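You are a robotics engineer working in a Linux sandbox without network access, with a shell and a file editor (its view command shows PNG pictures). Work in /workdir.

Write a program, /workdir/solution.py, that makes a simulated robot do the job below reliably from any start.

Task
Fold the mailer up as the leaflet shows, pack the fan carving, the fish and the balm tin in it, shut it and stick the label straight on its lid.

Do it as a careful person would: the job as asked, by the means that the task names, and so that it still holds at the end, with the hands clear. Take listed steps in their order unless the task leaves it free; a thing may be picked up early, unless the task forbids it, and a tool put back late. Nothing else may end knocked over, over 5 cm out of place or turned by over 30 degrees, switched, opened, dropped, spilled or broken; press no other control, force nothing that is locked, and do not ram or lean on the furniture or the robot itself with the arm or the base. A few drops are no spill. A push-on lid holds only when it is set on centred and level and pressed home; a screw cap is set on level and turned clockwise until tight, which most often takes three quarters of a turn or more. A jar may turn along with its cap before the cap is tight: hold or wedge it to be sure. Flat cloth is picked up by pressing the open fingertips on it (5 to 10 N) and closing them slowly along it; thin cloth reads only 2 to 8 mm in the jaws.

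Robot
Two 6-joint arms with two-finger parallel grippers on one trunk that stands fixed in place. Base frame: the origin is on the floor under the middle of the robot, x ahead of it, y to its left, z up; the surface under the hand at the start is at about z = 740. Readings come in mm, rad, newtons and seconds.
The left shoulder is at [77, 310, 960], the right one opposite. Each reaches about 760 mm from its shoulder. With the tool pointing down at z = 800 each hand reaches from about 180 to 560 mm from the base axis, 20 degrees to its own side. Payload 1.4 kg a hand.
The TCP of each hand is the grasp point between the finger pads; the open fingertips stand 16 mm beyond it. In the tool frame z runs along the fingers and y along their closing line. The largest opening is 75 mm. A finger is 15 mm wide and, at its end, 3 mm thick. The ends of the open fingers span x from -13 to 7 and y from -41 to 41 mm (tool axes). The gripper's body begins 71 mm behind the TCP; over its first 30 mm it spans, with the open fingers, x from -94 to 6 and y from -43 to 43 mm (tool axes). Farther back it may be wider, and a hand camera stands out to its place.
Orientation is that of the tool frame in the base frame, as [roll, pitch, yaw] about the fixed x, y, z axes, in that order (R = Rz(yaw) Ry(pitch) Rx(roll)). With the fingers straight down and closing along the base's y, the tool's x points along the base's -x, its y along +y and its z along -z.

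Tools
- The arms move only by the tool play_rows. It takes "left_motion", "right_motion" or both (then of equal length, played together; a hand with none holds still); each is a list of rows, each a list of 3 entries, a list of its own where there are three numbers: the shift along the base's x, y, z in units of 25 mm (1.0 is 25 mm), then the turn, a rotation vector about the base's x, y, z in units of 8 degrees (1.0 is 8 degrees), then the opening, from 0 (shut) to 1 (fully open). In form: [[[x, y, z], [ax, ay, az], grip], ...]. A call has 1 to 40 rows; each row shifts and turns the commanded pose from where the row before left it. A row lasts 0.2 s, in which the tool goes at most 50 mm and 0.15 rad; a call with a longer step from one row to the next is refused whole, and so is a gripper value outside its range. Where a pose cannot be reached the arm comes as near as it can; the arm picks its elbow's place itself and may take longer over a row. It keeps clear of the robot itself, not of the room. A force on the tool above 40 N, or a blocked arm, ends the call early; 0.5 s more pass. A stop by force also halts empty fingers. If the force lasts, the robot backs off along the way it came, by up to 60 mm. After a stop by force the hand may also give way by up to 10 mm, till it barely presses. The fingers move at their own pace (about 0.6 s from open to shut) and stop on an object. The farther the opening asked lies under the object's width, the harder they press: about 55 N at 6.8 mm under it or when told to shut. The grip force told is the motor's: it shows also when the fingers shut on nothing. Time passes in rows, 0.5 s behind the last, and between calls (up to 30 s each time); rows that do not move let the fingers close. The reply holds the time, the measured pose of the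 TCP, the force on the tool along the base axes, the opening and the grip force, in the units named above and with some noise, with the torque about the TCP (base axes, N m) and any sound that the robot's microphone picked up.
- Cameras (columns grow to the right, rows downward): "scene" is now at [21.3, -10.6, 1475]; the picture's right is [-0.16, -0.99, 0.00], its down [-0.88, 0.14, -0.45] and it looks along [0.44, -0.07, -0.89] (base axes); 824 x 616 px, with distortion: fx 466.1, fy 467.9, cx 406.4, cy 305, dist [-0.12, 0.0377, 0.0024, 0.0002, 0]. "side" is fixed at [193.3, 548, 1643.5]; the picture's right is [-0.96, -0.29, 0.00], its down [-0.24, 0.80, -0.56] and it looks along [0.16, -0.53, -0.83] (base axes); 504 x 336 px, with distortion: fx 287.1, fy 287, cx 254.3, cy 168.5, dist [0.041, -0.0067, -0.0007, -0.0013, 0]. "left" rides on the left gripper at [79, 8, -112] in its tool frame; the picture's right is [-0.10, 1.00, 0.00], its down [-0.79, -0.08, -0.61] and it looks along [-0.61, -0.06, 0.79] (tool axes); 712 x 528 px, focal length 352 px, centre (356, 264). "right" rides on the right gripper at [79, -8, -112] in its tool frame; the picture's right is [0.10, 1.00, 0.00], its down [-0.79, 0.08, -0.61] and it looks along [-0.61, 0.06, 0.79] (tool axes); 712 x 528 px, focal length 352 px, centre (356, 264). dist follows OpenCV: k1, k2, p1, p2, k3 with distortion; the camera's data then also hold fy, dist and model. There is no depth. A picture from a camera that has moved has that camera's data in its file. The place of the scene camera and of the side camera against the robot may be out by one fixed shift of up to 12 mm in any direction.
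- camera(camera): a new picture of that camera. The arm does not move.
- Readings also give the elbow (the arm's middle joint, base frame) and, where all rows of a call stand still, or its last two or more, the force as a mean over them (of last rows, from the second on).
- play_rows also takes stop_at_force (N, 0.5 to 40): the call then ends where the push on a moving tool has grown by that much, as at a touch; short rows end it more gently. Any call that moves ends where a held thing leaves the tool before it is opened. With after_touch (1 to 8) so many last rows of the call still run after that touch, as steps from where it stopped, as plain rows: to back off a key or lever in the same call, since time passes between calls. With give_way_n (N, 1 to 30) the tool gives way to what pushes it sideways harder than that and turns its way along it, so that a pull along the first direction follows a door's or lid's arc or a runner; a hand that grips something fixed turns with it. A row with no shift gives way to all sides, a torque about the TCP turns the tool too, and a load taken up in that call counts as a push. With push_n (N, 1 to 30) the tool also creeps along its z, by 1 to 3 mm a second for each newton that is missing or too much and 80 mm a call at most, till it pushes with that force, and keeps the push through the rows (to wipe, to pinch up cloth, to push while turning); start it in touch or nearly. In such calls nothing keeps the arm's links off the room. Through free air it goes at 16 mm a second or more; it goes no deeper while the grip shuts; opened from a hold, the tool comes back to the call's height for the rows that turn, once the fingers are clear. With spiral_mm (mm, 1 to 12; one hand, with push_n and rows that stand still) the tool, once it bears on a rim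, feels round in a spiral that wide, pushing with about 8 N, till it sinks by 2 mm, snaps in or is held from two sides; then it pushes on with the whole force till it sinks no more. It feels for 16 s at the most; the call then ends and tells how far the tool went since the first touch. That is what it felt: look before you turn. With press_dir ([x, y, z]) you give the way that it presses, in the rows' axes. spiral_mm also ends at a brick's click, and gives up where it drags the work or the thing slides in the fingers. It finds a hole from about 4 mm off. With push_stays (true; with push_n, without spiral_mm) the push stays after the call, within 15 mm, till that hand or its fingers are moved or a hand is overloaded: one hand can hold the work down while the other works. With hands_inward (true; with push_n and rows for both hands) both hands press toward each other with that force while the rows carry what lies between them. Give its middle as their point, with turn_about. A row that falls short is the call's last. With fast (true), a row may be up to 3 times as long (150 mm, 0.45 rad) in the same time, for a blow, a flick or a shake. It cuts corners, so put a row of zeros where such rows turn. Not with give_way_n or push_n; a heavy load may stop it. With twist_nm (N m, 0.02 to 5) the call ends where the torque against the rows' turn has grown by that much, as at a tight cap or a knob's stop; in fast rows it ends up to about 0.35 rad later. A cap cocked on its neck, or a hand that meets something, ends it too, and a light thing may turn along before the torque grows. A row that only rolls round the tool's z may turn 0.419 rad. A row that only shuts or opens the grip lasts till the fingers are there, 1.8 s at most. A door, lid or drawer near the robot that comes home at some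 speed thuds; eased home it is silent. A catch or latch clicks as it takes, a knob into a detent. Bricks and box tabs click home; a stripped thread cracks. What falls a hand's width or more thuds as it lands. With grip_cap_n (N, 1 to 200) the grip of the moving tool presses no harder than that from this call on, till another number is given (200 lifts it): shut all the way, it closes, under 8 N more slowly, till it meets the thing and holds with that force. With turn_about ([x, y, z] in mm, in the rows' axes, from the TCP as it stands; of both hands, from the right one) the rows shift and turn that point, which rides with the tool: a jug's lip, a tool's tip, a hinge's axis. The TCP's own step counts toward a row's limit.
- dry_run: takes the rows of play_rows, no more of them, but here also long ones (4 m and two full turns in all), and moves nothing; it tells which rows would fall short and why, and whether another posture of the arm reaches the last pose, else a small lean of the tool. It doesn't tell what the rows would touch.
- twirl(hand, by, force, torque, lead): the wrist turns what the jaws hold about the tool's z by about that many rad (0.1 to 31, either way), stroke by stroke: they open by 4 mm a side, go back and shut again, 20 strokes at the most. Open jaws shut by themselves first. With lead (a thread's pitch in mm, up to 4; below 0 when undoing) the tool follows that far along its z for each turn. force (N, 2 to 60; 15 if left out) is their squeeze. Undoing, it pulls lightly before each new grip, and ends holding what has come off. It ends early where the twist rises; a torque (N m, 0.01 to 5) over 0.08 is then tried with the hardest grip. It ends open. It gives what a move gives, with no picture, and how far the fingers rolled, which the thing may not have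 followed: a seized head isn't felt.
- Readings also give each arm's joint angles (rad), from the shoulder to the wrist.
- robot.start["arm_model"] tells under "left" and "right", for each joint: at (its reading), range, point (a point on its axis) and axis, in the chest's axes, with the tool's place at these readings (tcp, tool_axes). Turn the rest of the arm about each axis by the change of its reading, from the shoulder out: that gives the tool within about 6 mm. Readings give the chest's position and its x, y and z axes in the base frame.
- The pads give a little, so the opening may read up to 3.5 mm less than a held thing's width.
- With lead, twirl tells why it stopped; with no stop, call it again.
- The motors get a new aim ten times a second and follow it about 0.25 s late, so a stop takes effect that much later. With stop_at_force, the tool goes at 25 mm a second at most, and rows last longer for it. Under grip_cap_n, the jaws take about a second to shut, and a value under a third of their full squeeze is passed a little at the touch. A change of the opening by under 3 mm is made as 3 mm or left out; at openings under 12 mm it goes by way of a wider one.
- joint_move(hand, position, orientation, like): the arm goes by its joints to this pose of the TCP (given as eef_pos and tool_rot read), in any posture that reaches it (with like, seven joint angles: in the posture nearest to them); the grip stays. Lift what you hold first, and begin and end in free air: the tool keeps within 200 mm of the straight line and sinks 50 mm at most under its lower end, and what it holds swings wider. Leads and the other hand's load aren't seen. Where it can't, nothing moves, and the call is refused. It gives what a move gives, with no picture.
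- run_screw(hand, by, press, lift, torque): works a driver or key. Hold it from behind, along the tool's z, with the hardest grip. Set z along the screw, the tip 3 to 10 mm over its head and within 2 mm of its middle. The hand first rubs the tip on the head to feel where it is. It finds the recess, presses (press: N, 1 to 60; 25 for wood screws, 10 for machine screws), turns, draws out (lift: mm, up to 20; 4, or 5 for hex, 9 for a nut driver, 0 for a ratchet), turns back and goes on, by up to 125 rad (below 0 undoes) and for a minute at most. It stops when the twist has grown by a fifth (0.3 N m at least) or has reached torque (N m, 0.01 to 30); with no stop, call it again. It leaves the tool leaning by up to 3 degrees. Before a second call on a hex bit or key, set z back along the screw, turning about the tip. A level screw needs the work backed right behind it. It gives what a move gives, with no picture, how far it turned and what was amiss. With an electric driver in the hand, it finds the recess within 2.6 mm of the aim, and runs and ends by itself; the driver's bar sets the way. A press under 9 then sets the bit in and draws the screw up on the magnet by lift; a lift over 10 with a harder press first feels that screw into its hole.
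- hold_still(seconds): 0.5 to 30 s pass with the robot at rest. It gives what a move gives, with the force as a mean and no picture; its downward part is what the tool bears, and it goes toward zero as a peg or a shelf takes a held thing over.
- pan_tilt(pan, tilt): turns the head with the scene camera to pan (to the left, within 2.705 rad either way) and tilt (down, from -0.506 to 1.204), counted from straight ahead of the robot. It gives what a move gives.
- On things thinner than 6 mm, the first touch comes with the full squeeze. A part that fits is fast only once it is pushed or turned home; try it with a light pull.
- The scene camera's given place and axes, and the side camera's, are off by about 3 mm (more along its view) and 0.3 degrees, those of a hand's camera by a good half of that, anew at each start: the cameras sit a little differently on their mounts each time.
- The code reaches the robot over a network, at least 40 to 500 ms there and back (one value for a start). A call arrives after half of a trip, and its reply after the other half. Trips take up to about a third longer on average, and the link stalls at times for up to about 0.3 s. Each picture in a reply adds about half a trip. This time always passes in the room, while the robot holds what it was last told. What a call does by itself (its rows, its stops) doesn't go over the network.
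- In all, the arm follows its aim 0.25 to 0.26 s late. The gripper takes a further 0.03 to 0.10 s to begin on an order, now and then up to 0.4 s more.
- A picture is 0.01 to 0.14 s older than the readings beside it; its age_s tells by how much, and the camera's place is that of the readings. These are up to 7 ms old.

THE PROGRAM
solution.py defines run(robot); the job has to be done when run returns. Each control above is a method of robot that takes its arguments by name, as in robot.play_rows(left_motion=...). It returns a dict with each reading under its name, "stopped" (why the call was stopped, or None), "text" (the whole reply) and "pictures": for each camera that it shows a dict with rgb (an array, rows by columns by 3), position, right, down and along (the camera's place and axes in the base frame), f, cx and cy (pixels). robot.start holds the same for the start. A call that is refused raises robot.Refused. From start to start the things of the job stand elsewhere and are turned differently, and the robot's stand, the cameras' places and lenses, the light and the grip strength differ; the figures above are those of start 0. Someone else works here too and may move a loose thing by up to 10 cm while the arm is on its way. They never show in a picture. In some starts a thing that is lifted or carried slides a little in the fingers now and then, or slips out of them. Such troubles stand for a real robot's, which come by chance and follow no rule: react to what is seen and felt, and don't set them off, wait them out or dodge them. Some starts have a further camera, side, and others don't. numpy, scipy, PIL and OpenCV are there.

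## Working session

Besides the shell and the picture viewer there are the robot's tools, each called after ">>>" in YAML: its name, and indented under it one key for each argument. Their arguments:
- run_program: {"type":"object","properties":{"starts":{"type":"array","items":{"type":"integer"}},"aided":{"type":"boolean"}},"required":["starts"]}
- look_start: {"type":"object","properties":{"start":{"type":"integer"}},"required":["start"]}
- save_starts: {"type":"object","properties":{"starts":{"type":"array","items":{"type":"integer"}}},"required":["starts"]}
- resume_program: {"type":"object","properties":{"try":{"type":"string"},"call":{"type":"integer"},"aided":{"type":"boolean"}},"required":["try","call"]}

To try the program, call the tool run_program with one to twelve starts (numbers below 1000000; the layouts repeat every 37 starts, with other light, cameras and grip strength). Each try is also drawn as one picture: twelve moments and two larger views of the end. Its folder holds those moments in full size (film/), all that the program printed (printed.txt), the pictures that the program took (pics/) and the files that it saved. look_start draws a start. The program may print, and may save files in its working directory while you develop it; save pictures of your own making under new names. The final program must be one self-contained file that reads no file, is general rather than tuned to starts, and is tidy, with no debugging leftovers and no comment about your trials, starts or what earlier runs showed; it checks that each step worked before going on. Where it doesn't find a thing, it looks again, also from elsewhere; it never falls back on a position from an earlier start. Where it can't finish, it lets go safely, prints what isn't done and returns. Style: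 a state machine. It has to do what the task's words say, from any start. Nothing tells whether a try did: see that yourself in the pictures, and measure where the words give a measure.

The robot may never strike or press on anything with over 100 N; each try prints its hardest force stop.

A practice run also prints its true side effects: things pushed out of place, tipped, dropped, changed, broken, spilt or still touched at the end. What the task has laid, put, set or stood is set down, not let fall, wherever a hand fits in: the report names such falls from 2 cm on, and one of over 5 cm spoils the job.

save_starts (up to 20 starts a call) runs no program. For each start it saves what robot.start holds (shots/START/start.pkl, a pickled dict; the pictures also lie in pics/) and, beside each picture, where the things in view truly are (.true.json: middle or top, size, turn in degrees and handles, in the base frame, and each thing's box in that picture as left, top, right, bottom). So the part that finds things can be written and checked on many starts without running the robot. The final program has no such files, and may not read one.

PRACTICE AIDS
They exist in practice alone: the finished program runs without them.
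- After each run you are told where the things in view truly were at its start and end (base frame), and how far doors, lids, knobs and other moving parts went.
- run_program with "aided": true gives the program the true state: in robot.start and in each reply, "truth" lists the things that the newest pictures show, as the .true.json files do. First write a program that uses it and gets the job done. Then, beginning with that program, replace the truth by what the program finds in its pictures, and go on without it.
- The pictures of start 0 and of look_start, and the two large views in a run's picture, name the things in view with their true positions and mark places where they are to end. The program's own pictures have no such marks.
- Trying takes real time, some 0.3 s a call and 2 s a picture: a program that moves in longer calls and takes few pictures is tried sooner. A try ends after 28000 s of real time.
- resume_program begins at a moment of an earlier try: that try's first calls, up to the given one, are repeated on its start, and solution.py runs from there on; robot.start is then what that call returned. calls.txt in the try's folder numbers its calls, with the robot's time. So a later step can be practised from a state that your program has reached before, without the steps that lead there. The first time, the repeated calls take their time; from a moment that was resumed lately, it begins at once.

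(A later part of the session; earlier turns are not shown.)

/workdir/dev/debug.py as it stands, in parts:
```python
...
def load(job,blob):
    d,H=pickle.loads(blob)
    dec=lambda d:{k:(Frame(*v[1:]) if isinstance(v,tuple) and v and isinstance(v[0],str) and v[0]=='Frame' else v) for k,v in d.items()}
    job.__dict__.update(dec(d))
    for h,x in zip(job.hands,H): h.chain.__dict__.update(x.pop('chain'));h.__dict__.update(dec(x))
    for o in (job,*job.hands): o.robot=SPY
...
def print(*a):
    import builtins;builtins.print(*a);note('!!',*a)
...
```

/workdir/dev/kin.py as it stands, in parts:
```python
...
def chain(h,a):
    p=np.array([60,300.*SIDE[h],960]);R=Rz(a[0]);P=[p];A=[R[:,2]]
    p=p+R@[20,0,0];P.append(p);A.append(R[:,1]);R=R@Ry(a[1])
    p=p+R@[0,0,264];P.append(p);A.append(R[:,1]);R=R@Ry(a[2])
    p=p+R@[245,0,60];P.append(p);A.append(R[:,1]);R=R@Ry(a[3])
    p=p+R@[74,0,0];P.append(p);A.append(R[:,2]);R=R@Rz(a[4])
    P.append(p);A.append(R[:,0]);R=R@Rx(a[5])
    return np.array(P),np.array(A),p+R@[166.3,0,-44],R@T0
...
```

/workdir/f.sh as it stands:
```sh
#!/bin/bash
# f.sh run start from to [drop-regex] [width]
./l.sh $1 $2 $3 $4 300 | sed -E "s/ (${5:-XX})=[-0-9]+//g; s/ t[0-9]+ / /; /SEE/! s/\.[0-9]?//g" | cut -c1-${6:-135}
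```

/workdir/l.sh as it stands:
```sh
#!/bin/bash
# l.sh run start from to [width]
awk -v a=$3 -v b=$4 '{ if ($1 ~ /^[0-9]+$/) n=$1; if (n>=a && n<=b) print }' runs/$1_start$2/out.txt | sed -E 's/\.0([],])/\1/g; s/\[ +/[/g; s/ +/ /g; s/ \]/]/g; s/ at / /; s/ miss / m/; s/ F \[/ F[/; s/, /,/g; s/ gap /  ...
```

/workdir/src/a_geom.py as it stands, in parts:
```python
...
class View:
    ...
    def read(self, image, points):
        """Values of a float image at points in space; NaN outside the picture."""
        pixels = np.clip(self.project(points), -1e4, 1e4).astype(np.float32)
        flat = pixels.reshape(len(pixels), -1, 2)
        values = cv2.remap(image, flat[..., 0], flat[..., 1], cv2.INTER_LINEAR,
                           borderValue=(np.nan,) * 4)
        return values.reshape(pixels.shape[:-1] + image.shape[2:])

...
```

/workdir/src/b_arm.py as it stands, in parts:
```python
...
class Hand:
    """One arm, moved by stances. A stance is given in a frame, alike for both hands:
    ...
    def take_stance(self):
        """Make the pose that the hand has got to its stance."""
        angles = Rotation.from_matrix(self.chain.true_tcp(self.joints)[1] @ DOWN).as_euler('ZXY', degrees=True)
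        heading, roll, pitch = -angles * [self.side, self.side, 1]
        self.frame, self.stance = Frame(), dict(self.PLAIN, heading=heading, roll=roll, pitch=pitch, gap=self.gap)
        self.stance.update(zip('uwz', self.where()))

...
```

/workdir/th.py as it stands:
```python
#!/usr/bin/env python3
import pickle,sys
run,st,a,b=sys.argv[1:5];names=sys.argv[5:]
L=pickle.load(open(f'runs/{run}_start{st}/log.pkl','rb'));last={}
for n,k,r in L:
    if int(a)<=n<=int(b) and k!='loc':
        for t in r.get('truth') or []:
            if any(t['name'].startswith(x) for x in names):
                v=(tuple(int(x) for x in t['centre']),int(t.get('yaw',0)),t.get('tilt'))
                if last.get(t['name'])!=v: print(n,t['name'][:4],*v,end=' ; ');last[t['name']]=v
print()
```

```bash
cd /workdir && cat dev/debug.py | head -170
```

```text
# ======== development harness
import pickle, os, time, traceback, glob
np.set_printoptions(precision=1, suppress=True, linewidth=220)
_out=open('out.txt','w')
import builtins
def note(*a): builtins.print(*[round(x,1) if isinstance(x,(float,np.floating)) else x for x in a],file=_out,flush=True)
SHORT={'front wall':'F','back wall':'B','lid':'L','outer wall':'o','wall top':'t','inner wall':'i','front ear':'fe','back ear':'be','lid wing':'w','tuck flap':'T'}
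def short(n):
    n=n[7:]
    for s in('left ','right '):
        if n.startswith(s): return s[0].upper()+SHORT.get(n[len(s):],n[len(s):])
    return SHORT.get(n,n)
class Spy:
    def __init__(s,r,n=0): s._r=r; s.n=n; s.start=r.start; s.Refused=r.Refused; s.T={}; s.now={}; s.clock=0; s.see(r.start); s.log=[]
    def see(s,rep):
        s.now={**({} if 'left_eef_pos' in rep else s.now),**{t['name']:t for t in rep.get('truth') or []}}; s.T.update(s.now); s.clock=rep.get('clock',s.clock)
    def __getattr__(s,k):
        f=getattr(s._r,k)
        def g(**kw):
            s.n+=1; rep=f(**kw); s.text=rep['text']
            if k!='dry_run': s.see(rep)
            if rep.get('stopped'): note('  STOP',s.n,rep['stopped'])
            snd={x:rep[x] for x in rep if 'sound' in x or 'heard' in x}
            if snd: note('  SOUND',s.n,snd)
            elif any(w in rep['text'] for w in ('click','thud','crack')): note('  TEXT',s.n,[l for l in rep['text'].split('\n') if any(w in l for w in ('click','thud','crack'))])
            if k=='camera':
                c=kw['camera'];p=rep['pictures'][c];cv2.imwrite(f'c{s.n:03d}_{c}.png',p['rgb'][:,:,::-1]);rep=dict(rep,cam=dict({x:v for x,v in p.items() if x!='rgb'},name=c))
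            if k!='dry_run': s.log.append((s.n,k,{x:v for x,v in rep.items() if x!='pictures'}))
            return rep
        return g
HIDE=[]
def angles(T): return ' '.join(f"{short(n)}={t['now']:.0f}" for n,t in sorted(T.items()) if 'now' in t and abs(t['now'])>0.5 and short(n) not in HIDE)
def hide_sides(): HIDE.extend(a+b for a in 'LR' for b in ('o','t','i','fe','be'))
def show(hand,tag=''):
    m=SPY.T.get('mailer',{})
    note(SPY.n,tag,hand.name[0],'t%.0f'%SPY.clock,'at',hand.where(),'miss',hand.miss(),'F',hand.force,'p%.0f'%np.degrees(np.arctan2(*(hand.chain.true_tcp(hand.joints)[1][[0,2],2]*[1,-1]))),'gap',hand.gap,*(['sq',hand.squeeze] if tag=='press_side' else []),'|',m.get('centre'),m.get('yaw'),m.get('tilt'),angles(SPY.now))
def snap(c='scene'):
    SPY.camera(camera=c); note(SPY.n,'pic',c,angles(SPY.now))
PIV={'mailer':(0,0),'mailer right outer wall':(0,-98.3),'mailer left outer wall':(0,98.3),'mailer back wall':(61.5,0),'mailer front wall':(-61.5,0)}
def raw_true():
    T=SPY.now if any(n in SPY.now for n in PIV) else {'mailer':SPY.T['mailer']}
    A=np.array([complex(*v) for n,v in PIV.items() if n in T]);B=np.array([complex(*T[n].get('pivot',T[n]['centre'])[:2]) for n in PIV if n in T])
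    r=((B-B.mean())*np.conj(A-A.mean())).sum()+sum(3000*(np.exp(1j*np.radians(T[n]['yaw']+90)) if n=='mailer' else complex(*T[n]['axis'][:2])/(-1j*complex(*v)/abs(complex(*v)))) for n,v in PIV.items() if n in T);r/=abs(r);c=B.mean()-r*A.mean()
    return Frame(c.real,c.imag,np.degrees(np.angle(r)))
def true_box(job):
    t=raw_true();a,b=[Frame(*f) for f in job.dbg]
    return Frame(*b.world(a.local(t.origin))[:2],t.yaw-a.yaw+b.yaw)
def save(job,tag):
    for o in (job,*job.hands): o.robot=None
    d=dict(job.__dict__);H=[{k:v for k,v in dict(h.__dict__,chain=h.chain.__dict__).items() if k!='other'} for h in job.hands]
    for k in('left','right','hands'):d.pop(k)
    enc=lambda d:{k:(('Frame',v.x,v.y,v.yaw) if isinstance(v,Frame) else v) for k,v in d.items()}
    pickle.dump((enc(d),[enc(h) for h in H]),open(f'state_{SPY.n}.pkl','wb'));note('== saved',SPY.n,tag,'t%.0f'%SPY.clock)
    for o in (job,*job.hands): o.robot=SPY
def load(job,blob):
    d,H=pickle.loads(blob)
    dec=lambda d:{k:(Frame(*v[1:]) if isinstance(v,tuple) and v and isinstance(v[0],str) and v[0]=='Frame' else v) for k,v in d.items()}
    job.__dict__.update(dec(d))
    for h,x in zip(job.hands,H): h.chain.__dict__.update(x.pop('chain'));h.__dict__.update(dec(x))
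    for o in (job,*job.hands): o.robot=SPY
from scipy.spatial import cKDTree
def _hexa(a,b,n):
    (x0,x1,y0,y1,z0),(X0,X1,Y0,Y1,z1)=a,b
    g=np.stack(np.meshgrid(*[np.linspace(0,1,k) for k in n],indexing='ij'),-1).reshape(-1,3);g=g[((g==0)|(g==1)).any(1)];i,j,k=g.T
    return np.c_[(x0+(x1-x0)*i)*(1-k)+(X0+(X1-X0)*i)*k,(y0+(y1-y0)*j)*(1-k)+(Y0+(Y1-Y0)*j)*k,z0+(z1-z0)*k]
_FING=_hexa((-9.5,5.5,0,3,16),(-90,5.5,0,22,-58),(12,2,16));_FING=np.r_[_FING,_hexa((-90,5.5,0,22,-58),(-90,5.5,0,22,-71),(10,3,2))]
_BODY=np.r_[_hexa((-94,6,-43,43,-71),(-94,6,-43,43,-88),(10,9,2)),[(-44+33*cos(a),33*sin(a),z) for a in range(0,360,30) for z in range(-90,-170,-15)]]
_BALL=unit(np.random.default_rng(0).normal(size=(60,3)))
def cloud(h,joints,gap):
    tcp,ax=h.chain.true_tcp(joints);f=_FING+[0,gap/2,0]
    cam=np.r_[_BALL[:30]*16+[79,8*h.side,-112],np.linspace([0,0,-112],[79,8*h.side,-112],8)]
    P,S=h.chain.links(joints+h.chain.offsets)[:2];P=P+h.chain.shift
    parts=dict(finger=np.r_[f,f*[1,-1,1]]@ax.T+tcp,body=_BODY@ax.T+tcp,cam=cam@ax.T+tcp,block=np.r_[_BALL*36+P[4]+S[4]*58,_BALL*30+P[4]*.6+P[3]*.4+S[4]*40],wrist=np.r_[_BALL*40+P[4],_BALL*42+P[3],_BALL*35+P[3]*.75+P[2]*.25])
    return np.concatenate(list(parts.values())),np.repeat(list(parts),[len(v) for v in parts.values()])
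WORLD={}
def box_dist(P,fr,lo,hi):
    q=fr.local(P);d=np.maximum(lo-q,q-hi);return np.where(d.max(1)>0,np.linalg.norm(np.maximum(d,0),axis=1),d.max(1))
LONG={'front wall':'front','back wall':'back','outer wall':'outer','wall top':'top','inner wall':'inner','lid wing':'wing','tuck flap':'tuck','lid flap':'tuck'}
def true_angles(T=None):
    A={}
    for n,t in (T or SPY.T).items():
        if 'now' in t:
            n=n[7:]
            for a,b in LONG.items(): n=n.replace(a,b)
            A[n]=t['now']
    return A
def _fill(o):
    o=np.array(o,np.float32);g=np.stack(np.meshgrid(*[np.linspace(a,b,int((b-a)/5)+2) for a,b in zip(o.min(0),o.max(0))]),-1).reshape(-1,2)
    g=np.r_[g[[cv2.pointPolygonTest(o,tuple(map(float,p)),True)>-0.1 for p in g]],o];return np.c_[g,g[:,0]*0]
_PAN={n:_fill(p[3]) for n,p in PANELS.items() if n!='floor'}
def card_cloud():
    ps=fold(true_box(JOB),true_angles());return np.concatenate([p@ps[n][0].T+ps[n][1] for n,p in _PAN.items()]),np.repeat(list(_PAN),[len(p) for p in _PAN.values()])
_play=Hand.play
def play(h,steps,other=(),**o):
    Q,qn=cloud(h.other,h.other.joints,h.other.gap);tree=cKDTree(Q);best={}
    if WORLD and 'mailer' in SPY.now: C,cn=card_cloud();ct=cKDTree(C)
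    else: ct=None
    for k,(j,g,_) in enumerate(steps):
        P,pn=cloud(h,j,g);d,i=tree.query(P,distance_upper_bound=40);m=d.argmin()
        c={'hand':(d[m],k,pn[m],qn[min(i[m],len(qn)-1)])}
        for n,b in WORLD.items(): d=box_dist(P,*b);c[n]=(d.min(),k,pn[d.argmin()])
        d=np.where(pn!='finger',P[:,2]-TABLE,99);c['table']=(d.min(),k,pn[d.argmin()])
        if ct: far=np.linalg.norm(P-P[np.r_[0,len(_FING)]].mean(0),axis=1)>np.hypot(62,g/2);d,i=ct.query(P[far],distance_upper_bound=20);m=d.argmin();c['card']=(d[m]+7,k,pn[far][m],cn[min(i[m],len(cn)-1)])
        for n,v in c.items(): best[n]=min(best.get(n,v),v)
    for n,v in best.items():
        if v[0]<(7.9 if n=="card" else 12) and not(other and n=='hand'): note('  NEAR',SPY.n+2,h.name,n,'%.0f'%v[0],'step %d/%d'%(v[1],len(steps)),*v[2:])
    _play(h,steps,other,**o)
Hand.play=play
def set_world(job):
    a,b=[Frame(*f) for f in job.dbg];T=job.__dict__.setdefault('things',THINGS)
    fr=lambda n:Frame(*b.world(a.local(T[n]['centre']))[:2],T[n]['yaw']+90)
    if 'label' in T: WORLD['feeder']=fr('label'),np.array([-20,-59,0]),np.array([100,59,75]);WORLD['label']=fr('label'),np.array([-45,-30,72]),np.array([45,30,76])
    if 'fish' in T: WORLD['tray']=fr('fish'),np.array([-125,-65,0]),np.array([125,65,9])
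import sys
def caller():
    f=sys._getframe(2)
    while f.f_code.co_name in('go','park','w','pinch'): f=f.f_back
    return f.f_code.co_name
def logged(name):
    f=getattr(Hand,name)
    def w(h,*a,**k):
        try: f(h,*a,**k)
        finally:
            if h.stance and caller() not in QUIET: show(h,caller()+('*' if name!='sweep' else ''))
    setattr(Hand,name,w)
QUIET=('survey','find_blank')
for _n in('sweep','fly','carry'): logged(_n)
_can=Hand.can_play
def can(h,plans,lean=0):
    ok=_can(h,plans,lean)
    if not ok: note('  SHORT',SPY.n,h.name,'lean',lean,SPY.text[:230].replace('\n',' '))
    return ok
Hand.can_play=can
_refine=Edges.refine
def refine(e,a):
    r=_refine(e,a);SHARES.append(round(r*100));return r
Edges.refine=refine;SHARES=[]
def record(job,n,tag,old):
    b=true_box(job)
    SPY.log.append((n,'loc',dict(tag=tag,box=(b.x,b.y,b.yaw),old=(old.x,old.y,old.yaw),folds=dict(job.folds),now=true_angles(SPY.now),all=true_angles(),truth=dict(SPY.T),fresh=list(SPY.now),dbg=job.dbg,scene_pose=job.scene_pose,
        hands=[dict(joints=h.joints,gap=h.gap,tcp=h.tcp,axes=h.axes,chain=pickle.loads(pickle.dumps(h.chain.__dict__))) for h in job.hands])))
_locate=Bench.locate
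def locate(job,*h):
    old=job.box;SHARES.clear();n=SPY.n+1
    try: return _locate(job,*h)
    finally:
        b=job.box;t=true_box(job) if SPY.T else b
        note(n,'LOC %.0f %.0f %.0f'%(b.x,b.y,b.yaw),'moved',old.local(b.origin)[:2],'err',np.r_[t.local(b.origin)[:2],b.yaw-t.yaw],SHARES,'BADLOC'*(not b.near(t,4,1.5)))
        if SPY.T: record(job,n,job.state,old)
Bench.locate=locate
_fit=Bench.fit
def fit(job,sights,groups,**k):
    _fit(job,sights,groups,**k);A=true_angles();N=true_angles(SPY.now)
    note(SPY.n,'FIT',*['%s=%.0f/%.0f%s%s;'%(n,job.folds[n],A.get(n,-1),'?'*(n not in N),' BADFIT'*bool(n in N and abs(N[n]-job.folds[n])>6)) for g in groups for n in g])
Bench.fit=fit
_match=match_thing
def match_thing(view,name,near,ground,*a):
    s,f=_match(view,name,near,ground,*a);t=true_thing(JOB,name) if name in SPY.T else f
    note(SPY.n,'SEE',name,'%.2f'%s,'at %.0f %.0f %.0f'%(f.x,f.y,f.yaw),'err',np.r_[t.local(f.origin)[:2],(f.yaw-t.yaw+180)%360-180],'?'*(name not in SPY.now));return s,f
def print(*a):
    import builtins;builtins.print(*a);note('!!',*a)
def true_thing(job,n):
    a,b=[Frame(*f) for f in job.dbg];t=SPY.T[n];return Frame(*b.world(a.local(t['centre']))[:2],t['yaw']+90)
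def thing(n):
    if n in SPY.T: t=SPY.T[n];b=true_box(JOB);f=true_thing(JOB,n);note('   THING',n,b.local(f.origin)[:2],'yaw',f.yaw-b.yaw,'tilt',t['tilt'],t['foot_top_z'],'?'*(n not in SPY.now))
STOP_AT=None;experiment=None
def run(robot):
    global SPY,JOB,START,THINGS
    START,RESUME_N,RESUME,THINGS=None,0,None,{}
```

```bash
cd /workdir && ./f.sh 084 22 660 762 XX 170; ./th.py 084 22 640 880 balm; ls runs/084_start22/*.png | tr '\n' ' ' | sed 's/runs.084_start22.//g'
```

```text
661 lay l [0 55 97] m[-0 -1 -0] F[-4 2 -0] p6 g48 | [352,52,741] -90 0 B=89 F=90 Lbe=90 Lfe=90 Li=94 Lo=90 Lt=85 L=-1
663 lay l [-1 56 27] m[-2 0 -0] F[-0 -0 2] p6 g48 | [352,52,742] -90 0 B=89 F=90 Lbe=90 Lfe=90 Li=94 Lo=90 Lt=85 L=-2 Ri=89
665 lay l [-1 57 23] m[-2 1 -0] F[-1 0 2] p6 g48 | [352,52,742] -90 0 B=89 F=90 Lbe=90 Lfe=90 Li=94 Lo=90 Lt=85 L=-2 Ri=89
667 lay l [-0 56 21] m[-1 0 0] F[-0 -0 2] p6 g48 | [352,52,742] -90 0 B=89 F=90 Lbe=90 Lfe=90 Li=94 Lo=90 Lt=85 L=-2 Ri=89
669 lay l [-0 56 20] m[-1 0 1] F[-0 0 5] p6 g48 | [352,52,741] -90 0 B=89 F=90 Lbe=90 Lfe=90 Li=94 Lo=90 Lt=85 L=-2 Ri=89
671 lay l [-0 57 17] m[-1 1 1] F[-1 0 5] p6 g48 | [352,52,741] -90 0 B=89 F=90 Lbe=90 Lfe=90 Li=94 Lo=90 Lt=85 L=-3 Ri=89
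673 lay l [0 55 15] m[-0 0 1] F[-4 4 4] p6 g48 | [352,52,741] -90 0 B=89 F=90 Lbe=90 Lfe=90 Li=94 Lo=90 Lt=85 L=-4 Ri=89
675 lay l [0 55 13] m[-0 3 2] F[-2 4 4] p6 g48 | [352,52,741] -90 0 B=89 F=90 Lbe=90 Lfe=90 Li=94 Lo=90 Lt=85 L=-3 Ri=89
677 lay l [2 53 12] m[1 1 1] F[-3 3 1] p7 g55 | [352,52,742] -90 0 B=89 F=90 Lbe=90 Lfe=90 Li=94 Lo=90 Lt=85 L=-3 Ri=89
679 lay l [-11 250 100] m[-3 0 0] F[1 -1 -0] p6 g55 | [352,52,741] -90 0 F=90 Lbe=90 Lfe=90 Li=94 Lo=90 Lt=85 L=-2
== saved 679 -> check_packing t673
681 check_packing* l [297 450 180] m[-2 0 0] F[-3 -2 -1] p-0 g55 | [352,52,741] -90 0 Lbe=90 Lfe=90 Li=94 Lo=90 Lt=85
682 LOC 351 53 -0 moved [-0 -0] err [-1 -1 0] [52] 
682 SEE fan carving 0.63 361 20 68 err [0. -0.9 -0.6] 
682 SEE fish 0.53 360 73 88 err [-0.1 1.3 -1.1] 
682 SEE balm tin 0.43 355 110 -0 err [2.5 4.7 7.9] 
684 hold_side* l [-27 95 115] m[-2 0 0] F[3 -1 0] p18 g34 | [352,52,741] -90 0 B=89 F=90 Lbe=90 Lfe=90 Li=94 Lo=90 Lt=85 L=-2
686 hold_side l [-28 96 41] m[-3 1 -0] F[0 -0 2] p18 g34 | [352,52,741] -90 0 B=89 F=90 Lbe=90 Lfe=90 Li=94 Lo=90 Lt=85 L=-2 Ri=89
688 hold_side l [-25 94 40] m[-0 -0 -1] F[-3 2 0] p18 g9 | [352,53,742] -90 0 B=89 F=90 Lbe=90 Lfe=90 Li=96 Lo=90 Lt=85 L=-1 Ri=89
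690 slide_box* l [-27 95 41] m[-2 0 -0] F[-2 2 0] p18 g9 | [352,22,742] -90 0 B=89 F=90 Lbe=90 Lfe=90 Li=96 Lo=90 Lt=85 L=-1 Ri=89
692 leave_side l [-27 95 41] m[-2 0 -0] F[0 0 -0] p18 g25 | [352,22,741] -90 0 B=89 F=90 Lbe=90 Lfe=90 Li=96 Lo=90 Lt=84 L=-1 Ri=89
694 leave_side l [-53 189 124] m[-3 -0 -0] F[2 -1 0] p18 g25 | [352,22,741] -90 0 B=89 F=90 Lbe=90 Lfe=90 Li=96 Lo=90 Lt=84 L=-1
695 LOC 351 23 -1 moved [-1 3] err [-1 -1 -0] [52] 
 THING fan carving [8 -34] yaw 69 tilt 0 [743,759] 
 THING fish [9 18] yaw 89 tilt 0 [743,760] 
 THING balm tin [1 51] yaw -8 tilt 19 [740,775] 
== saved 695 -> crease_tuck t693
697 hold_lid* l [18 209 165] m[-1 -0 0] F[-4 -3 0] p1 g50 | [352,22,741] -90 0 B=89 Lbe=90 Lfe=90 Li=96 Lo=90 Lt=84 L=-1
699 hold_lid l [57 69 150] m[-5 -0 0] F[5 1 -1] p-3 g50 | [352,22,741] -90 0 B=89 F=90 Lbe=90 Lfe=90 Li=96 Lo=90 Lt=84 L=-1
701 hold_lid l [61 69 150] m[-2 -0 0] F[-1 0 0] p-1 g2 | [350,22,742] -90 0 B=90 F=90 Lbe=90 Lfe=90 Li=96 Lo=90 Lt=84 L=1
703 crease_tuck l [60 69 150] m[-3 -0 0] F[-3 -1 1] p-1 g2 | [350,23,742] -90 0 B=90 F=90 Lbe=90 Lfe=90 Li=96 Lo=90 Lt=84
704 LOC 348 23 -1 moved [-2 0] err [-1 -1 -0] [50] 
706 start_tuck* r [39 171 279] m[-0 1 -1] F[-1 0 -2] p1 g49 | [350,23,742] -90 0 B=90 Lbe=90 Lfe=90 Li=96 Lo=90 Lt=84
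708 start_tuck r [63 15 231] m[0 0 -0] F[-5 -2 -2] p1 g49 | [350,23,742] -90 0 B=90 Lbe=90 Lfe=90 Li=96 Lo=90 Lt=84
710 start_tuck r [64 15 231] m[1 0 -0] F[3 1 3] p1 g2 | [350,23,742] -90 0 B=90 Lbe=90 Lfe=90 Li=96 Lo=90 Lt=84
712 start_tuck r [25 17 211] m[0 2 2] F[-1 -1 7] p72 g2 | [353,26,745] -91 3 B=90 Lbe=90 Li=96 Lo=90 Lt=84 L=4 Rt=90 T=68
714 start_tuck r [40 16 226] m[2 1 0] F[-3 -3 0] p39 g2 | [353,26,742] -90 0 B=90 Lbe=90 Lfe=90 Li=96 Lo=90 Lt=84 L=1 T=38
716 start_tuck r [39 15 226] m[1 0 -0] F[-0 -1 -0] p39 g30 | [352,25,742] -90 0 B=90 Lbe=90 Lfe=90 Li=96 Lo=90 Lt=84 L=1 T=35
718 start_tuck r [18 16 270] m[2 1 0] F[1 0 -1] p39 g30 | [352,25,742] -90 0 B=90 Lbe=90 Lfe=90 Li=96 Lo=90 Lt=84 L=1 T=35
719 LOC 352 27 -1 moved [3 4] err [-0 0 -0] [42] 
721 fold_tuck* r [30 171 277] m[-0 1 -2] F[-4 1 -3] p1 g12 | [352,25,742] -90 0 B=90 Lbe=90 Lfe=90 Li=96 Lo=90 Lt=84 L=1 T=35
723 fold_tuck r [50 5 241] m[0 0 -1] F[1 -1 1] p1 g34 | [352,24,742] -90 0 B=90 Lbe=90 Lfe=90 Li=96 Lo=90 Lt=84 L=1 T=35
725 fold_tuck r [29 3 223] m[9 -1 0] F[5 1 6] p4 g63 | [351,24,742] -91 0 B=90 Lbe=90 Lfe=90 Li=96 Lo=90 Lt=84 L=1 T=51
727 fold_tuck r [39 -9 203] m[27 -14 16] F[3 -4 20] p8 g70 | [352,25,742] -91 0 B=91 Lbe=90 Lfe=90 Li=96 Lo=90 Lt=84 L=1 T=56
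!! Setback in crease_tuck: the tuck flap does not fold
== saved 727 -> recover t732
729 let_go l [404 93 146] m[-7 1 -3] F[1 -0 -4] p-2 g18 | [358,27,741] -100 0 B=91 Lbe=90 Lfe=90 Li=96 Lo=90 Lt=84 L=17 T=42
731 let_go l [410 231 151] m[-1 -0 0] F[-4 -2 0] p1 g18 | [350,32,741] -104 0 B=91 Lbe=90 Li=96 Lw=1 Lo=90 Lt=84 L=17 Rt=90 T=35
733 let_go l [409 230 219] m[-2 -1 -0] F[1 1 -1] p10 g18 | [350,32,741] -104 0 B=91 Lbe=90 Lw=1 Lt=84 L=17 Rbe=90 Ri=89 Rt=90 T=35
735 let_go r [411 -26 190] m[2 0 1] F[2 1 3] p4 g74 | [350,32,741] -104 0 B=91 Lbe=90 Lw=1 Lt=84 L=18 Rbe=90 Ri=89 Rt=90 T=35
737 let_go r [409 -26 259] m[0 0 -0] F[-2 -1 -1] p3 g74 | [335,38,741] -106 0 B=91 Lbe=90 Li=96 Lw=1 Lo=90 Lt=84 L=7 Rt=90 T=35
739 let_go r [408 113 257] m[-0 -0 -2] F[4 0 0] p3 g74 | [335,38,741] -106 0 Lbe=90 Lfe=90 Li=96 Lw=1 Lo=90 Lt=84 L=7 Rt=90 T=35
741 recover* l [297 450 180] m[-2 0 0] F[5 1 1] p-0 g18 | [335,38,741] -106 0 B=91 L=7 Rbe=90 Rfe=90 Ri=89 Ro=90 Rt=90 T=35
743 recover* r [299 450 178] m[-0 0 -1] F[2 -0 1] p-0 g74 | [335,38,741] -106 0 Lfe=90 Li=96 Lw=1 Lo=90 Lt=84
744 FIT tuck=45/35?;
== saved 744 -> crease_tuck t756
746 hold_lid* l [18 209 165] m[-1 -0 0] F[-4 -2 0] p-9 g50 | [335,38,741] -106 0 B=91 Lbe=90 Lfe=90 Li=96 Lw=1 Lo=90 Lt=84 L=7 T=35
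748 hold_lid l [59 69 149] m[-4 -0 -0] F[6 0 -0] p-38 g50 | [335,38,741] -106 0 B=91 F=90 Lbe=90 Lfe=90 Li=96 Lw=1 Lo=90 Lt=84 L=7 T=35
750 hold_lid l [61 68 150] m[-2 -1 0] F[2 1 0] p-37 g2 | [334,37,742] -106 0 B=90 F=90 Lbe=90 Lfe=90 Li=96 Lw=1 Lo=90 Lt=83 L=1 T=34
752 crease_tuck l [62 69 149] m[-1 -0 -0] F[-4 -0 2] p-37 g2 | [336,38,742] -106 0 B=90 F=90 Lbe=90 Lfe=90 Li=96 Lw=1 Lo=90 Lt=83 L=1 T=34
753 LOC 334 39 -17 moved [1 -0] err [-1 -1 0] [46] 
755 fold_tuck* r [30 171 277] m[0 1 -2] F[4 -0 2] p16 g11 | [336,37,742] -106 0 B=90 Lbe=90 Lfe=90 Li=96 Lw=1 Lo=90 Lt=83 L=1 T=34
757 fold_tuck r [50 7 241] m[0 2 -1] F[1 0 3] p14 g33 | [336,37,742] -106 0 B=90 Lbe=90 Lfe=90 Li=96 Lw=1 Lo=90 Lt=83 L=1 T=34
759 fold_tuck r [24 6 221] m[3 1 -1] F[5 0 3] p15 g63 | [336,37,742] -106 0 B=90 Lbe=90 Lfe=90 Li=96 Lw=1 Lo=90 Lt=83 L=1 T=58
761 fold_tuck r [28 -12 203] m[16 -17 16] F[1 -3 14] p21 g70 | [338,38,742] -107 0 B=90 Lbe=90 Lfe=90 Li=96 Lw=1 Lo=90 Lt=83 L=3 T=72
!! Setback in crease_tuck: the tuck flap does not fold
== saved 761 -> recover t781
640 balm (454, 369, 757) -91 0 ; 654 balm (451, 369, 757) -92 0 ; 656 balm (452, 369, 798) -92 0 ; 657 balm (451, 369, 798) -92 0 ; 659 balm (344, 102, 843) -93 0 ; 661 balm (350, 102, 842) -93 1 ; 663 balm (349, 104, 772) -93 1 ; 665 balm (350, 104, 768) -93 1 ; 667 balm (350, 104, 767) -93 1 ; 669 balm (350, 104, 765) -94 1 ; 671 balm (351, 105, 763) -95 8 ; 673 balm (352, 104, 760) -97 15 ; 675 balm (353, 104, 759) -98 18 ; 677 balm (352, 104, 758) -98 19 ; 688 balm (353, 105, 758) -99 19 ; 690 balm (353, 74, 758) -99 18 ; 692 balm (353, 74, 758) -99 19 ; 701 balm (351, 75, 758) -98 18 ; 706 balm (350, 76, 758) -98 18 ; 712 balm (355, 79, 762) -98 18 ; 714 balm (354, 78, 759) -98 18 ; 716 balm (353, 78, 759) -98 18 ; 721 balm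 (353, 77, 759) -98 18 ; 725 balm (352, 77, 759) -98 18 ; 727 balm (354, 78, 758) -99 18 ; 729 balm (368, 83, 751) -106 0 ; 731 balm (363, 88, 751) -111 0 ; 735 balm (363, 88, 751) -112 0 ; 737 balm (349, 94, 751) -114 0 ; 750 balm (353, 93, 751) -115 0 ; 752 balm (355, 94, 752) -115 0 ; 755 balm (354, 94, 751) -115 0 ; 759 balm (355, 94, 751) -115 0 ; 761 balm (357, 94, 751) -116 0 ; 763 balm (372, 90, 751) -122 0 ; 765 balm (370, 93, 751) -120 0 ; 782 balm (370, 92, 751) -120 0 ; 784 balm (370, 88, 752) -114 1 ; 791 balm (370, 87, 752) -114 1 ; 793 balm (370, 87, 752) -113 1 ; 795 balm (370, 88, 751) -113 0 ; 799 balm (371, 88, 751) -113 0 ; 801 balm (371, 89, 751) -113 0 ; 802 balm (371, 89, 751) -114 0 ; 806 balm (372, 89, 751) -114 0 ; 808 balm (370, 90, 753) -114 1 ; 810 balm (370, 90, 752) -114 1 ; 816 balm (373, 90, 751) -111 0 ; 827 balm (373, 91, 751) -111 0 ; 829 balm (382, 89, 751) -110 0 ; 831 balm (382, 88, 751) -110 0 ; 833 balm (382, 89, 751) -110 1 ; 835 balm (382, 88, 751) -110 0 ; 839 balm (392, 101, 751) -110 1 ; 841 balm (392, 101, 751) -111 1 ; 843 balm (375, 91, 751) -111 0 ; 857 balm (378, 91, 751) -110 0 ; 859 balm (389, 91, 751) -109 0 ; 861 balm (394, 90, 751) -109 0 ; 867 balm (395, 90, 751) -109 0 ; 871 balm (397, 90, 751) -109 1 ; 873 balm (397, 89, 751) -109 0 ; 875 balm (386, 78, 751) -104 0 ; 
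c006_scene.png c009_left.png c012_left.png c015_left.png c018_left.png c021_left.png c024_left.png c027_left.png c030_left.png c049_scene.png c052_right.png c055_right.png c058_right.png c061_right.png c064_right.png c067_right.png c070_right.png c073_right.png c086_scene.png c129_scene.png c136_scene.png c164_scene.png c165_right.png c194_scene.png c195_right.png c202_scene.png c229_scene.png c230_right.png c239_scene.png c269_scene.png c270_left.png c297_scene.png c298_left.png c305_scene.png c332_scene.png c333_left.png c336_scene.png c349_scene.png c364_scene.png c377_scene.png c378_left.png c381_scene.png c388_scene.png c407_scene.png c408_left.png c413_scene.png c426_scene.png c473_scene.png c484_scene.png c497_scene.png c542_scene.png c555_scene.png c558_scene.png c559_scene.png c560_scene.png c563_left.png c566_left.png c575_scene.png c600_left.png c603_left.png c616_scene.png c641_left.png c644_left.png c657_scene.png c682_scene.png c695_scene.png c704_scene.png c719_scene.png c744_scene.png c753_scene.png c778_scene.png c787_scene.png c802_scene.png c817_scene.png c848_scene.png c849_scene.png c878_scene.png film.png 
```

```bash
cd /workdir && for d in runs/084_start* runs/083_start*; do echo "$d $(grep -E 'start_tuck r' $d/out.txt | sed -n 3p | sed -E 's/.*F (\[[^]]*\]).*/\1/')"; grep -E "fold_tuck r" $d/out.txt | sed -n 2,4p | sed -E 's/\.[0-9]?//g; s/.* miss (\[[^]]*\]) F (\[[^]]*\]).*\| (\[[^]]*\]).* (T=[0-9]+).*/m\1 F\2 \4;/; s/ +/ /g' | tr '\n' ' '; echo;  done
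```

```text
runs/084_start1 [-1.6 -2.8  6.6]
m[ 2 -0 -1] F[2 0 1] T=62; m[ 2 -0 -0] F[ 1 -0 5] T=96; m[-8 1 -1] F[-2 0 3] T=120; 
runs/084_start17 [-0.1 -2.5  5.6]
m[ 3 0 -0] F[6 0 3 ] T=57; m[ 5 -0 1] F[ 1 -0 5] T=98; m[-7 1 -0] F[-6 -2 1] T=126; 
runs/084_start18 [-0.6 -1.6  4.2]
m[ 3 0 -2] F[5 2 3] T=61; m[ 5 -0 -0] F[ 0 -1 5] T=102; m[-7 1 -1] F[-1 -0 3] T=127; 
runs/084_start19 [-3.5 -5.8  6.6]
m[ 3 1 -2] F[7 2 2] T=60; m[ 4 0 -0] F[-3 -1 3] T=98; m[-8 1 -1] F[-3 -0 3] T=123; 
runs/084_start22 [-1.7 -1.6  7.4]
m[ 9 -1 0] F[5 1 6] T=51; m[ 27 -14 16] F[ 3 -4 20 ] T=56; m[ 0 2 -1] F[1 0 3] T=34; 
runs/084_start27 [-1.6 -1.1  1.8]
m[ 4 1 -1] F[6 3 3] T=59; m[ 4 0 -0] F[-1 -2 2] T=100; m[-7 3 -1] F[-2 -0 3] T=124; 
runs/084_start29 [3.4 1.4 4.9]
m[ 1 1 -8] F[6 0 4] T=68; m[ 3 1 -2] F[ 2 -3 11] T=102; m[-17 -8 8] F[-3 -3 17] T=108; 
runs/084_start36 [2.8 1.  5.6]
m[ 4 0 -1] F[6 1 4 ] T=61; m[ 5 -1 -0] F[ 1 -1 6] T=102; m[-9 -0 0] F[-2 -0 5 ] T=124; 
runs/084_start40 

runs/084_start5 [-0.1 -1.   5.9]
m[ 2 -1 -3 ] F[4 1 3] T=62; m[ 2 -0 -1] F[ 0 -1 4] T=102; m[-8 1 -1] F[-1 -0 4] T=126; 
runs/084_start58 [-0.7 -1.1  5.3]
m[ 4 1 -1] F[6 2 3] T=61; m[ 5 -0 -0 ] F[ 0 -0 5] T=98; m[-6 1 -0] F[-1 -0 4] T=123; 
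runs/084_start63 [-1.8 -4.7  5.3]
m[ 3 -0 -2 ] F[6 1 3] T=60; m[ 5 -0 -0] F[ 0 -0 5] T=102; m[-16 -8 9] F[-2 -2 13] T=108; 
runs/083_start0 

runs/083_start12 

runs/083_start17 

runs/083_start19 [-3.6 -2.8  5.3]
m[ 2 -0 -1] F[6 1 2] T=58; m[ 2 -0 -0] F[ 0 -1 4] T=97; m[-7 -0 0] F[-2 0 4] T=122; 
runs/083_start20 

runs/083_start21 [ 0.6 -0.7  5.4]
m[ 4 -2 -1] F[5 1 3] T=62; m[ 4 -1 0] F[-0 0 4] T=99; m[-7 0 -1 ] F[-1 -0 4] T=124; 
runs/083_start22 

runs/083_start23 [1.  2.3 4.4]
m[ 4 0 -1] F[6 1 3] T=61; m[ 5 0 -0] F[ 0 -1 4] T=99; m[-7 0 0] F[-1 -0 4 ] T=123; 
runs/083_start26 

runs/083_start3 

runs/083_start31 

runs/083_start8 [ 0.2 -0.1  4.7]
m[ 4 0 -1] F[5 1 3] T=62; m[ 6 -1 0] F[ 0 -0 4] T=100; m[-6 0 -0] F[-1 -0 3] T=126; 
```

```bash
cd /workdir && sed -n 170,220p dev/debug.py; cat dev/data.py; cat dev/v5.py | head -40
```

```text
    START,RESUME_N,RESUME,THINGS=None,0,None,{}
    if RESUMES:
        st=robot.start if 'left_eef_pos' in robot.start else robot.hold_still(seconds=0.5)
        START,RESUME_N,RESUME,THINGS=min(RESUMES,key=lambda r:abs(pickle.loads(r[2])[0].get('clock',0)-st['clock']))
        RESUME_N+=st is not robot.start
    SPY=Spy(robot,RESUME_N)
    if RESUMES: SPY.start=st;SPY.see(st)
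    JOB=job=Job(SPY);job.state='find_blank'
    if RESUME: load(job,RESUME);SPY.T={**job.T,**SPY.T};set_world(job)
    else: job.things=dict(SPY.T)
    try:
        if experiment: experiment(job,*job.hands)
        while job.state and job.state!=STOP_AT:
            if job.setbacks>MAX_SETBACKS: note('!! too many');break
            nxt=job.advance(getattr(job,job.state))
            if job.state=='find_blank' and SPY.T: job.dbg=[(f.x,f.y,f.yaw) for f in (raw_true(),job.box)];set_world(job)
            for n in {'check_packing':GOODS,'press_label':['label']}.get(job.state,()): thing(n)
            job.state=nxt and nxt.__name__;job.clock=SPY.clock;job.T=SPY.T;save(job,'-> %s'%job.state)
    except Exception: note('!! '+'\n'.join(l[:150] for l in traceback.format_exc().split('\n') if '^^' not in l)[-700:]);snap()
    pickle.dump(SPY.log,open('log.pkl','wb'))
MAX_SETBACKS=2
import glob,pickle,os,sys,time
exec(''.join(open(f).read() for f in sorted(glob.glob('/workdir/src/*.py'))))
np.set_printoptions(precision=1,suppress=True,linewidth=200)
def note(*a):pass
def records(d):
    log=pickle.load(open(d+'/log.pkl','rb'));cams={n:r['cam'] for n,k,r in log if k=='camera'}
    for n,k,r in log:
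        if k=='loc':
            r=dict(r,n=n,dir=d,cams={});m=n
            while m in cams and (m==n or cams[m]['name']!='scene'): r['cams'][cams[m]['name']]=(m,cams[m]);m+=1
            r['first']=min(cams.items(),key=lambda c:c[0]);yield r
def picture(d,m,c): return dict(c,rgb=cv2.imread(f"{d}/c{m:03d}_{c['name']}.png")[:,:,::-1].copy())
def view_of(r,name='scene'):
    v=View(picture(r['dir'],*(r['first'] if name=='first' else r['cams'][name])))
    if name in('scene','first'): v.place,v.axes=r['scene_pose']
    else:
        h=r['hands'][name=='right'];ch=Chain(1 if name=='left' else -1);ch.__dict__.update(h['chain']);tcp,ax=ch.true_tcp(h['joints'])
        v.place,v.axes=tcp+ax@h['axes'].T@(v.place-h['tcp']),ax@h['axes'].T@v.axes
    return v
def sheet(ims,cols,f='/tmp/m.jpg'):
    h=max(i.shape[0] for i in ims);w=max(i.shape[1] for i in ims);rows=-(-len(ims)//cols);S=np.zeros((rows*h,cols*w,3),np.uint8)
    for k,i in enumerate(ims): S[k//cols*h:k//cols*h+i.shape[0],k%cols*w:k%cols*w+i.shape[1]]=i
    cv2.imwrite(f,S[:,:,::-1],[1,88])
def crop(v,box,half=150,size=360,text='',pts=()):
    c=v.project(box.world([40,0,40]));s=size/2/half;M=np.array([[s,0,size/2-s*c[0]],[0,s,size/2-s*c[1]]])
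    im=cv2.warpAffine(v.rgb,M,(size,size),flags=cv2.INTER_CUBIC)
    for P,col in pts:
        for p in v.project(P)@M[:,:2].T+M[:,2]: cv2.circle(im,tuple(int(x) for x in np.rint(p*4)),3,col,-1,cv2.LINE_AA,2)
    cv2.putText(im,text,(2,12),0,0.4,(255,255,0),1);return im
exec(open('/workdir/dev/data.py').read())
def handview(d,n,side='left'):
    log=pickle.load(open(d+'/log.pkl','rb'));c=[r['cam'] for m,k,r in log if m==n and k=='camera'][0];rep=[r for m,k,r in log if m<n and k=='play_rows'][-1]
    rec=[r for m,k,r in log if k=='loc' and m<n][-1];h=Hand(None,side,rep);h.chain.__dict__.update(rec['hands'][side=='right']['chain'])
    v=View(picture(d,n,c));v.mount=h.axes.T@(v.place-h.tcp),h.axes.T@v.axes;v.joints=h.joints;h.place_view(v);return v
if __name__=='__main__':
    ims=[]
    for st,n,name,f in((8,499,'fan carving',(508,317,2)),(21,572,'fan carving',(506,322,0)),(26,507,'fan carving',(632,218,0)),(8,529,'fish',(426,316,0)),(31,571,'fish',(516,218,0)),(8,571,'balm tin',(346,313,0))):
        v=handview(f'runs/082_start{st}',n);s,g=match_thing(v,name,Frame(*f),BOARD,30,20);t,h,o=LOOKS[name]
        P=np.concatenate([np.linspace(a,b,4) for a,b in zip(o,o[1:]+o[:1])]);P=g.world(np.c_[P,P[:,0]*0+BOARD+h])
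        ims.append(crop(v,g.moved(-40,0,0),110,300,'%.0f %.0f'%(g.x-f[0],g.y-f[1]),[(P,(255,255,0))]))
    sheet(ims,6)
```

```bash
cd /workdir && cat > st.py <<'E'
#!/usr/bin/env python3
# st.py run start side a b : stance angles and joints per call
import sys
exec(open('/workdir/dev/data.py').read())
run,st,side,a,b=sys.argv[1:6];d=f'runs/{run}_start{st}'
log=pickle.load(open(d+'/log.pkl','rb'));rec=[r for m,k,r in log if k=='loc'][-1]
for m,k,r in log:
    if k=='play_rows' and int(a)<=m<=int(b):
        h=Hand(None,side,r);h.chain.__dict__.update(rec['hands'][side=='right']['chain']);h.take_stance();s=h.stance
        print(m,'xyz %.0f %.0f %.0f'%(s['u'],s['w']*h.side,s['z']),'h%.0f r%.0f p%.0f g%.0f'%(s['heading'],s['roll'],s['pitch'],s['gap']),'J',np.rint(h.joints).astype(int),'F',np.rint(h.force).astype(int),'M',r[side+'_moment'])
E
chmod +x st.py; ./st.py 084 22 right 721 727; ./st.py 084 22 right 757 761;  ./st.py 084 22 right 778 786; grep -n "fold_tuck r" runs/084_start63/out.txt | cut -c1-12 | head -4;  grep -n "fold_tuck r" runs/084_start17/out.txt | cut -c1-12 | head -4; grep -n "fold_tuck r" runs/084_start29/out.txt | cut -c1-12 | head -4
```

```text
721 xyz 385 -145 278 h89 r-0 p45 g12 J [ 10   5   1  68  45 -73] F [-5  2 -4] M [-0.02, -0.04, -0.04]
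723 xyz 419 21 241 h89 r0 p42 g34 J [ 34  22 -12  47  35 -45] F [ 2 -2  2] M [0.0, 0.03, 0.08]
725 xyz 413 23 224 h88 r-2 p43 g63 J [ 35  19  -3  39  33 -44] F [6 1 7] M [-0.05, 0.21, 0.05]
727 xyz 426 35 208 h88 r-6 p47 g71 J [ 35  18   4  25  34 -43] F [ 3 -4 20] M [-0.09, 0.73, 0.19]
757 xyz 396 13 241 h73 r0 p42 g34 J [ 37  11   4  34  24 -27] F [2 0 3] M [0.0, 0.04, 0.03]
759 xyz 386 17 222 h73 r-1 p42 g63 J [ 39   9  10  28  22 -25] F [6 1 4] M [0.02, 0.09, 0.06]
761 xyz 399 32 205 h72 r-3 p48 g71 J [ 40  10  17  14  23 -24] F [ 2 -4 14] M [0.06, 0.47, 0.07]
780 xyz 299 -451 179 h-20 r-0 p0 g75 J [-33   9  14  62   1 -11] F [-1  1  0] M [-0.01, -0.06, 0.03]
782 xyz 299 -451 179 h-20 r-0 p0 g75 J [-33   9  14  62   1 -11] F [-1  0  0] M [-0.02, -0.05, 0.03]
784 xyz 299 -451 179 h-20 r-0 p0 g75 J [-33   9  14  62   1 -11] F [-1  1  0] M [0.02, -0.02, 0.03]
786 xyz 299 -451 179 h-20 r-0 p0 g75 J [-33   9  14  62   1 -11] F [-1  2  1] M [-0.01, -0.06, 0.06]
410:739 fold
411:741 fold
412:743 fold
413:745 fold
431:790 fold
432:792 fold
433:794 fold
434:796 fold
408:747 fold
409:749 fold
410:751 fold
411:753 fold
```

```bash
cd /workdir && ./f.sh 084 22 560 640 "B|F|Lbe|Lfe|Li|Lo|Lt|L|Ri|Ro|Rt|Rbe|Rfe" 100; ./th.py 084 22 560 680 fan fish
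```

```text
560 SEE balm tin 0.64 456 372 0 err [1.6 0.9 1.] 
562 hover* l [-14 23 79] m[-4 -1 -0] F[-9 -4 -0] p19 g74 | [352,52,741] -90 0
563 SEE fan carving 0.62 615 377 -2 err [-0.4 11.2 -1.] 
565 straddle l [1 -8 41] m[1 0 0] F[-3 -0 1] p19 g74 | [352,52,741] -90 0
566 SEE fan carving 0.38 614 381 0 err [-1.2 14.3 1.] 
 NEAR 568 left tray 4 step 2/3 finger
568 touch_down l [-1 -9 19] m[-1 -1 -0] F[-10 -3 1] p18 g74 | [352,52,741] -90 0
 NEAR 570 left tray -3 step 2/3 finger
570 touch_down l [1 -8 14] m[1 -0 1] F[-0 -0 2] p18 g74 | [352,52,741] -90 0
 NEAR 572 left tray -4 step 0/6 finger
572 pick l [2 -9 11] m[2 -1 0] F[-11 -2 1] p19 g53 | [352,52,741] -90 0
 NEAR 574 left tray 8 step 0/5 finger
574 pick l [-2 -11 51] m[-2 -3 -2] F[10 3 -1] p19 g53 | [352,52,741] -90 0
575 LOC 351 53 -0 moved [0 0] err [-0 -0 -0] [51] 
577 lay l [-7 -34 98] m[-1 -2 0] F[-2 2 -0] p32 g53 | [352,52,741] -90 0
579 lay l [2 -29 97] m[-2 2 -1] F[-4 3 0] p32 g53 | [352,52,741] -90 0
581 lay l [2 -31 26] m[-2 0 -2] F[-0 -0 3] p32 g53 | [352,52,741] -90 0
583 lay l [2 -31 22] m[-2 0 -1] F[-0 0 3] p31 g53 | [352,52,741] -90 0
585 lay l [2 -31 20] m[-2 0 -1] F[0 -0 2] p32 g53 | [352,52,741] -90 0
587 lay l [2 -31 17] m[-2 0 -1] F[-0 -0 2] p32 g53 | [352,52,741] -90 0
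589 lay l [2 -30 15] m[-2 1 -1] F[-1 0 3] p31 g53 | [352,52,741] -90 0
591 lay l [4 -33 14] m[-0 0 0] F[-2 3 4] p32 g53 | [352,52,741] -90 0
593 lay l [5 -34 13] m[0 1 2] F[-4 4 7] p32 g53 | [352,52,741] -90 0
595 lay l [6 -34 14] m[1 1 3] F[-1 0 0] p33 g60 | [352,52,741] -90 0
597 lay l [-8 249 99] m[-0 -0 0] F[-4 -0 0] p32 g60 | [352,52,741] -90 0
599 hover* l [-11 24 81] m[-1 -0 1] F[-3 -1 1] p6 g60 | [352,52,741] -90 0
600 SEE fish 0.57 535 381 -2 err [0.1 11.6 -0.5] 
602 straddle l [-1 -17 40] m[-1 -0 -0] F[-9 -3 0] p-1 g60 | [352,52,741] -90 0
603 SEE fish 0.38 536 379 -2 err [1.1 9.6 -0.5] 
 NEAR 605 left tray 8 step 2/3 finger
605 touch_down l [-0 -18 18] m[-0 -0 -1] F[-8 -1 1] p-1 g60 | [352,52,741] -90 0
 NEAR 607 left tray 1 step 2/3 finger
607 touch_down l [-1 -18 12] m[-1 -1 -1] F[-1 -0 0] p-1 g60 | [352,52,741] -90 0
 NEAR 609 left tray 0 step 0/1 finger
609 touch_down l [-1 -18 11] m[-1 -1 -0] F[-9 -1 1] p-1 g60 | [352,52,741] -90 0
 NEAR 611 left tray -1 step 0/1 finger
611 touch_down l [-1 -18 11] m[-1 -0 0] F[-0 -0 1] p-1 g60 | [352,52,741] -90 0
 NEAR 613 left tray 1 step 0/6 finger
613 pick l [0 -18 16] m[0 -1 3] F[-7 -1 1] p-1 g30 | [352,52,741] -90 0
 NEAR 615 left tray 10 step 0/5 finger
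615 pick l [-1 -19 54] m[-1 -2 -2] F[1 1 -3] p-1 g30 | [352,52,741] -90 0
616 LOC 351 53 -0 moved [0 0] err [-0 -0 -0] [52] 
618 lay l [-5 18 98] m[0 -1 -0] F[-2 3 -0] p31 g30 | [352,52,741] -90 0
620 lay l [12 21 97] m[-1 1 -1] F[-4 3 0] p31 g30 | [352,52,741] -90 0
622 lay l [12 20 26] m[-1 0 -1] F[-0 0 2] p31 g30 | [352,52,741] -90 0
624 lay l [12 20 23] m[-1 0 -0] F[-0 0 2] p31 g30 | [352,52,741] -90 0
626 lay l [11 20 20] m[-2 0 -0] F[-0 -0 2] p31 g30 | [352,52,741] -90 0
628 lay l [11 20 18] m[-2 0 -0] F[-1 0 1] p31 g30 | [352,52,741] -90 0
630 lay l [11 20 16] m[-2 0 0] F[0 -0 2] p31 g30 | [352,52,741] -90 0
632 lay l [13 17 14] m[-0 -0 0] F[-2 3 2] p31 g30 | [352,52,741] -90 0
634 lay l [13 16 12] m[-0 0 1] F[-3 3 5] p31 g30 | [352,52,741] -90 0
636 lay l [15 16 12] m[1 0 1] F[-1 3 1] p31 g37 | [352,52,741] -90 0
638 lay l [-10 248 98] m[-2 -1 -0] F[3 -0 -0] p31 g37 | [352,52,741] -90 0
640 hover* l [-10 25 80] m[-0 0 0] F[-4 -1 0] p6 g74 | [352,52,741] -90 0
560 fan  (614, 365, 757) -91 0 ; 560 fish (534, 368, 757) -91 0 ; 572 fan  (613, 364, 758) -91 0 ; 574 fan  (607, 363, 797) -91 0 ; 577 fan  (344, 18, 841) -22 13 ; 579 fan  (354, 23, 840) -21 13 ; 581 fan  (356, 22, 768) -21 13 ; 583 fan  (355, 22, 765) -21 13 ; 585 fan  (356, 22, 762) -21 13 ; 587 fan  (355, 22, 760) -21 13 ; 589 fan  (355, 22, 757) -21 13 ; 591 fan  (358, 21, 757) -21 13 ; 593 fan  (359, 20, 756) -21 12 ; 595 fan  (360, 18, 751) -21 0 ; 613 fish (534, 367, 758) -92 1 ; 615 fish (532, 367, 795) -92 0 ; 616 fish (532, 366, 795) -92 0 ; 618 fish (338, 73, 837) -2 1 ; 620 fish (356, 76, 836) -1 2 ; 622 fish (357, 76, 766) -1 2 ; 624 fish (357, 76, 762) -1 2 ; 626 fish (357, 76, 760) -1 2 ; 628 fish (357, 76, 758) -1 2 ; 630 fish (357, 76, 756) -1 2 ; 632 fish (359, 74, 753) -1 2 ; 634 fish (360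, 73, 752) -1 1 ; 636 fish (360, 72, 751) -1 0 ; 673 fish (361, 71, 751) -1 0 ; 677 fan  (361, 18, 751) -21 0 ; 677 fish (361, 71, 752) -1 0 ; 679 fan  (360, 18, 751) -21 0 ; 679 fish (361, 71, 751) -1 0 ; 
```

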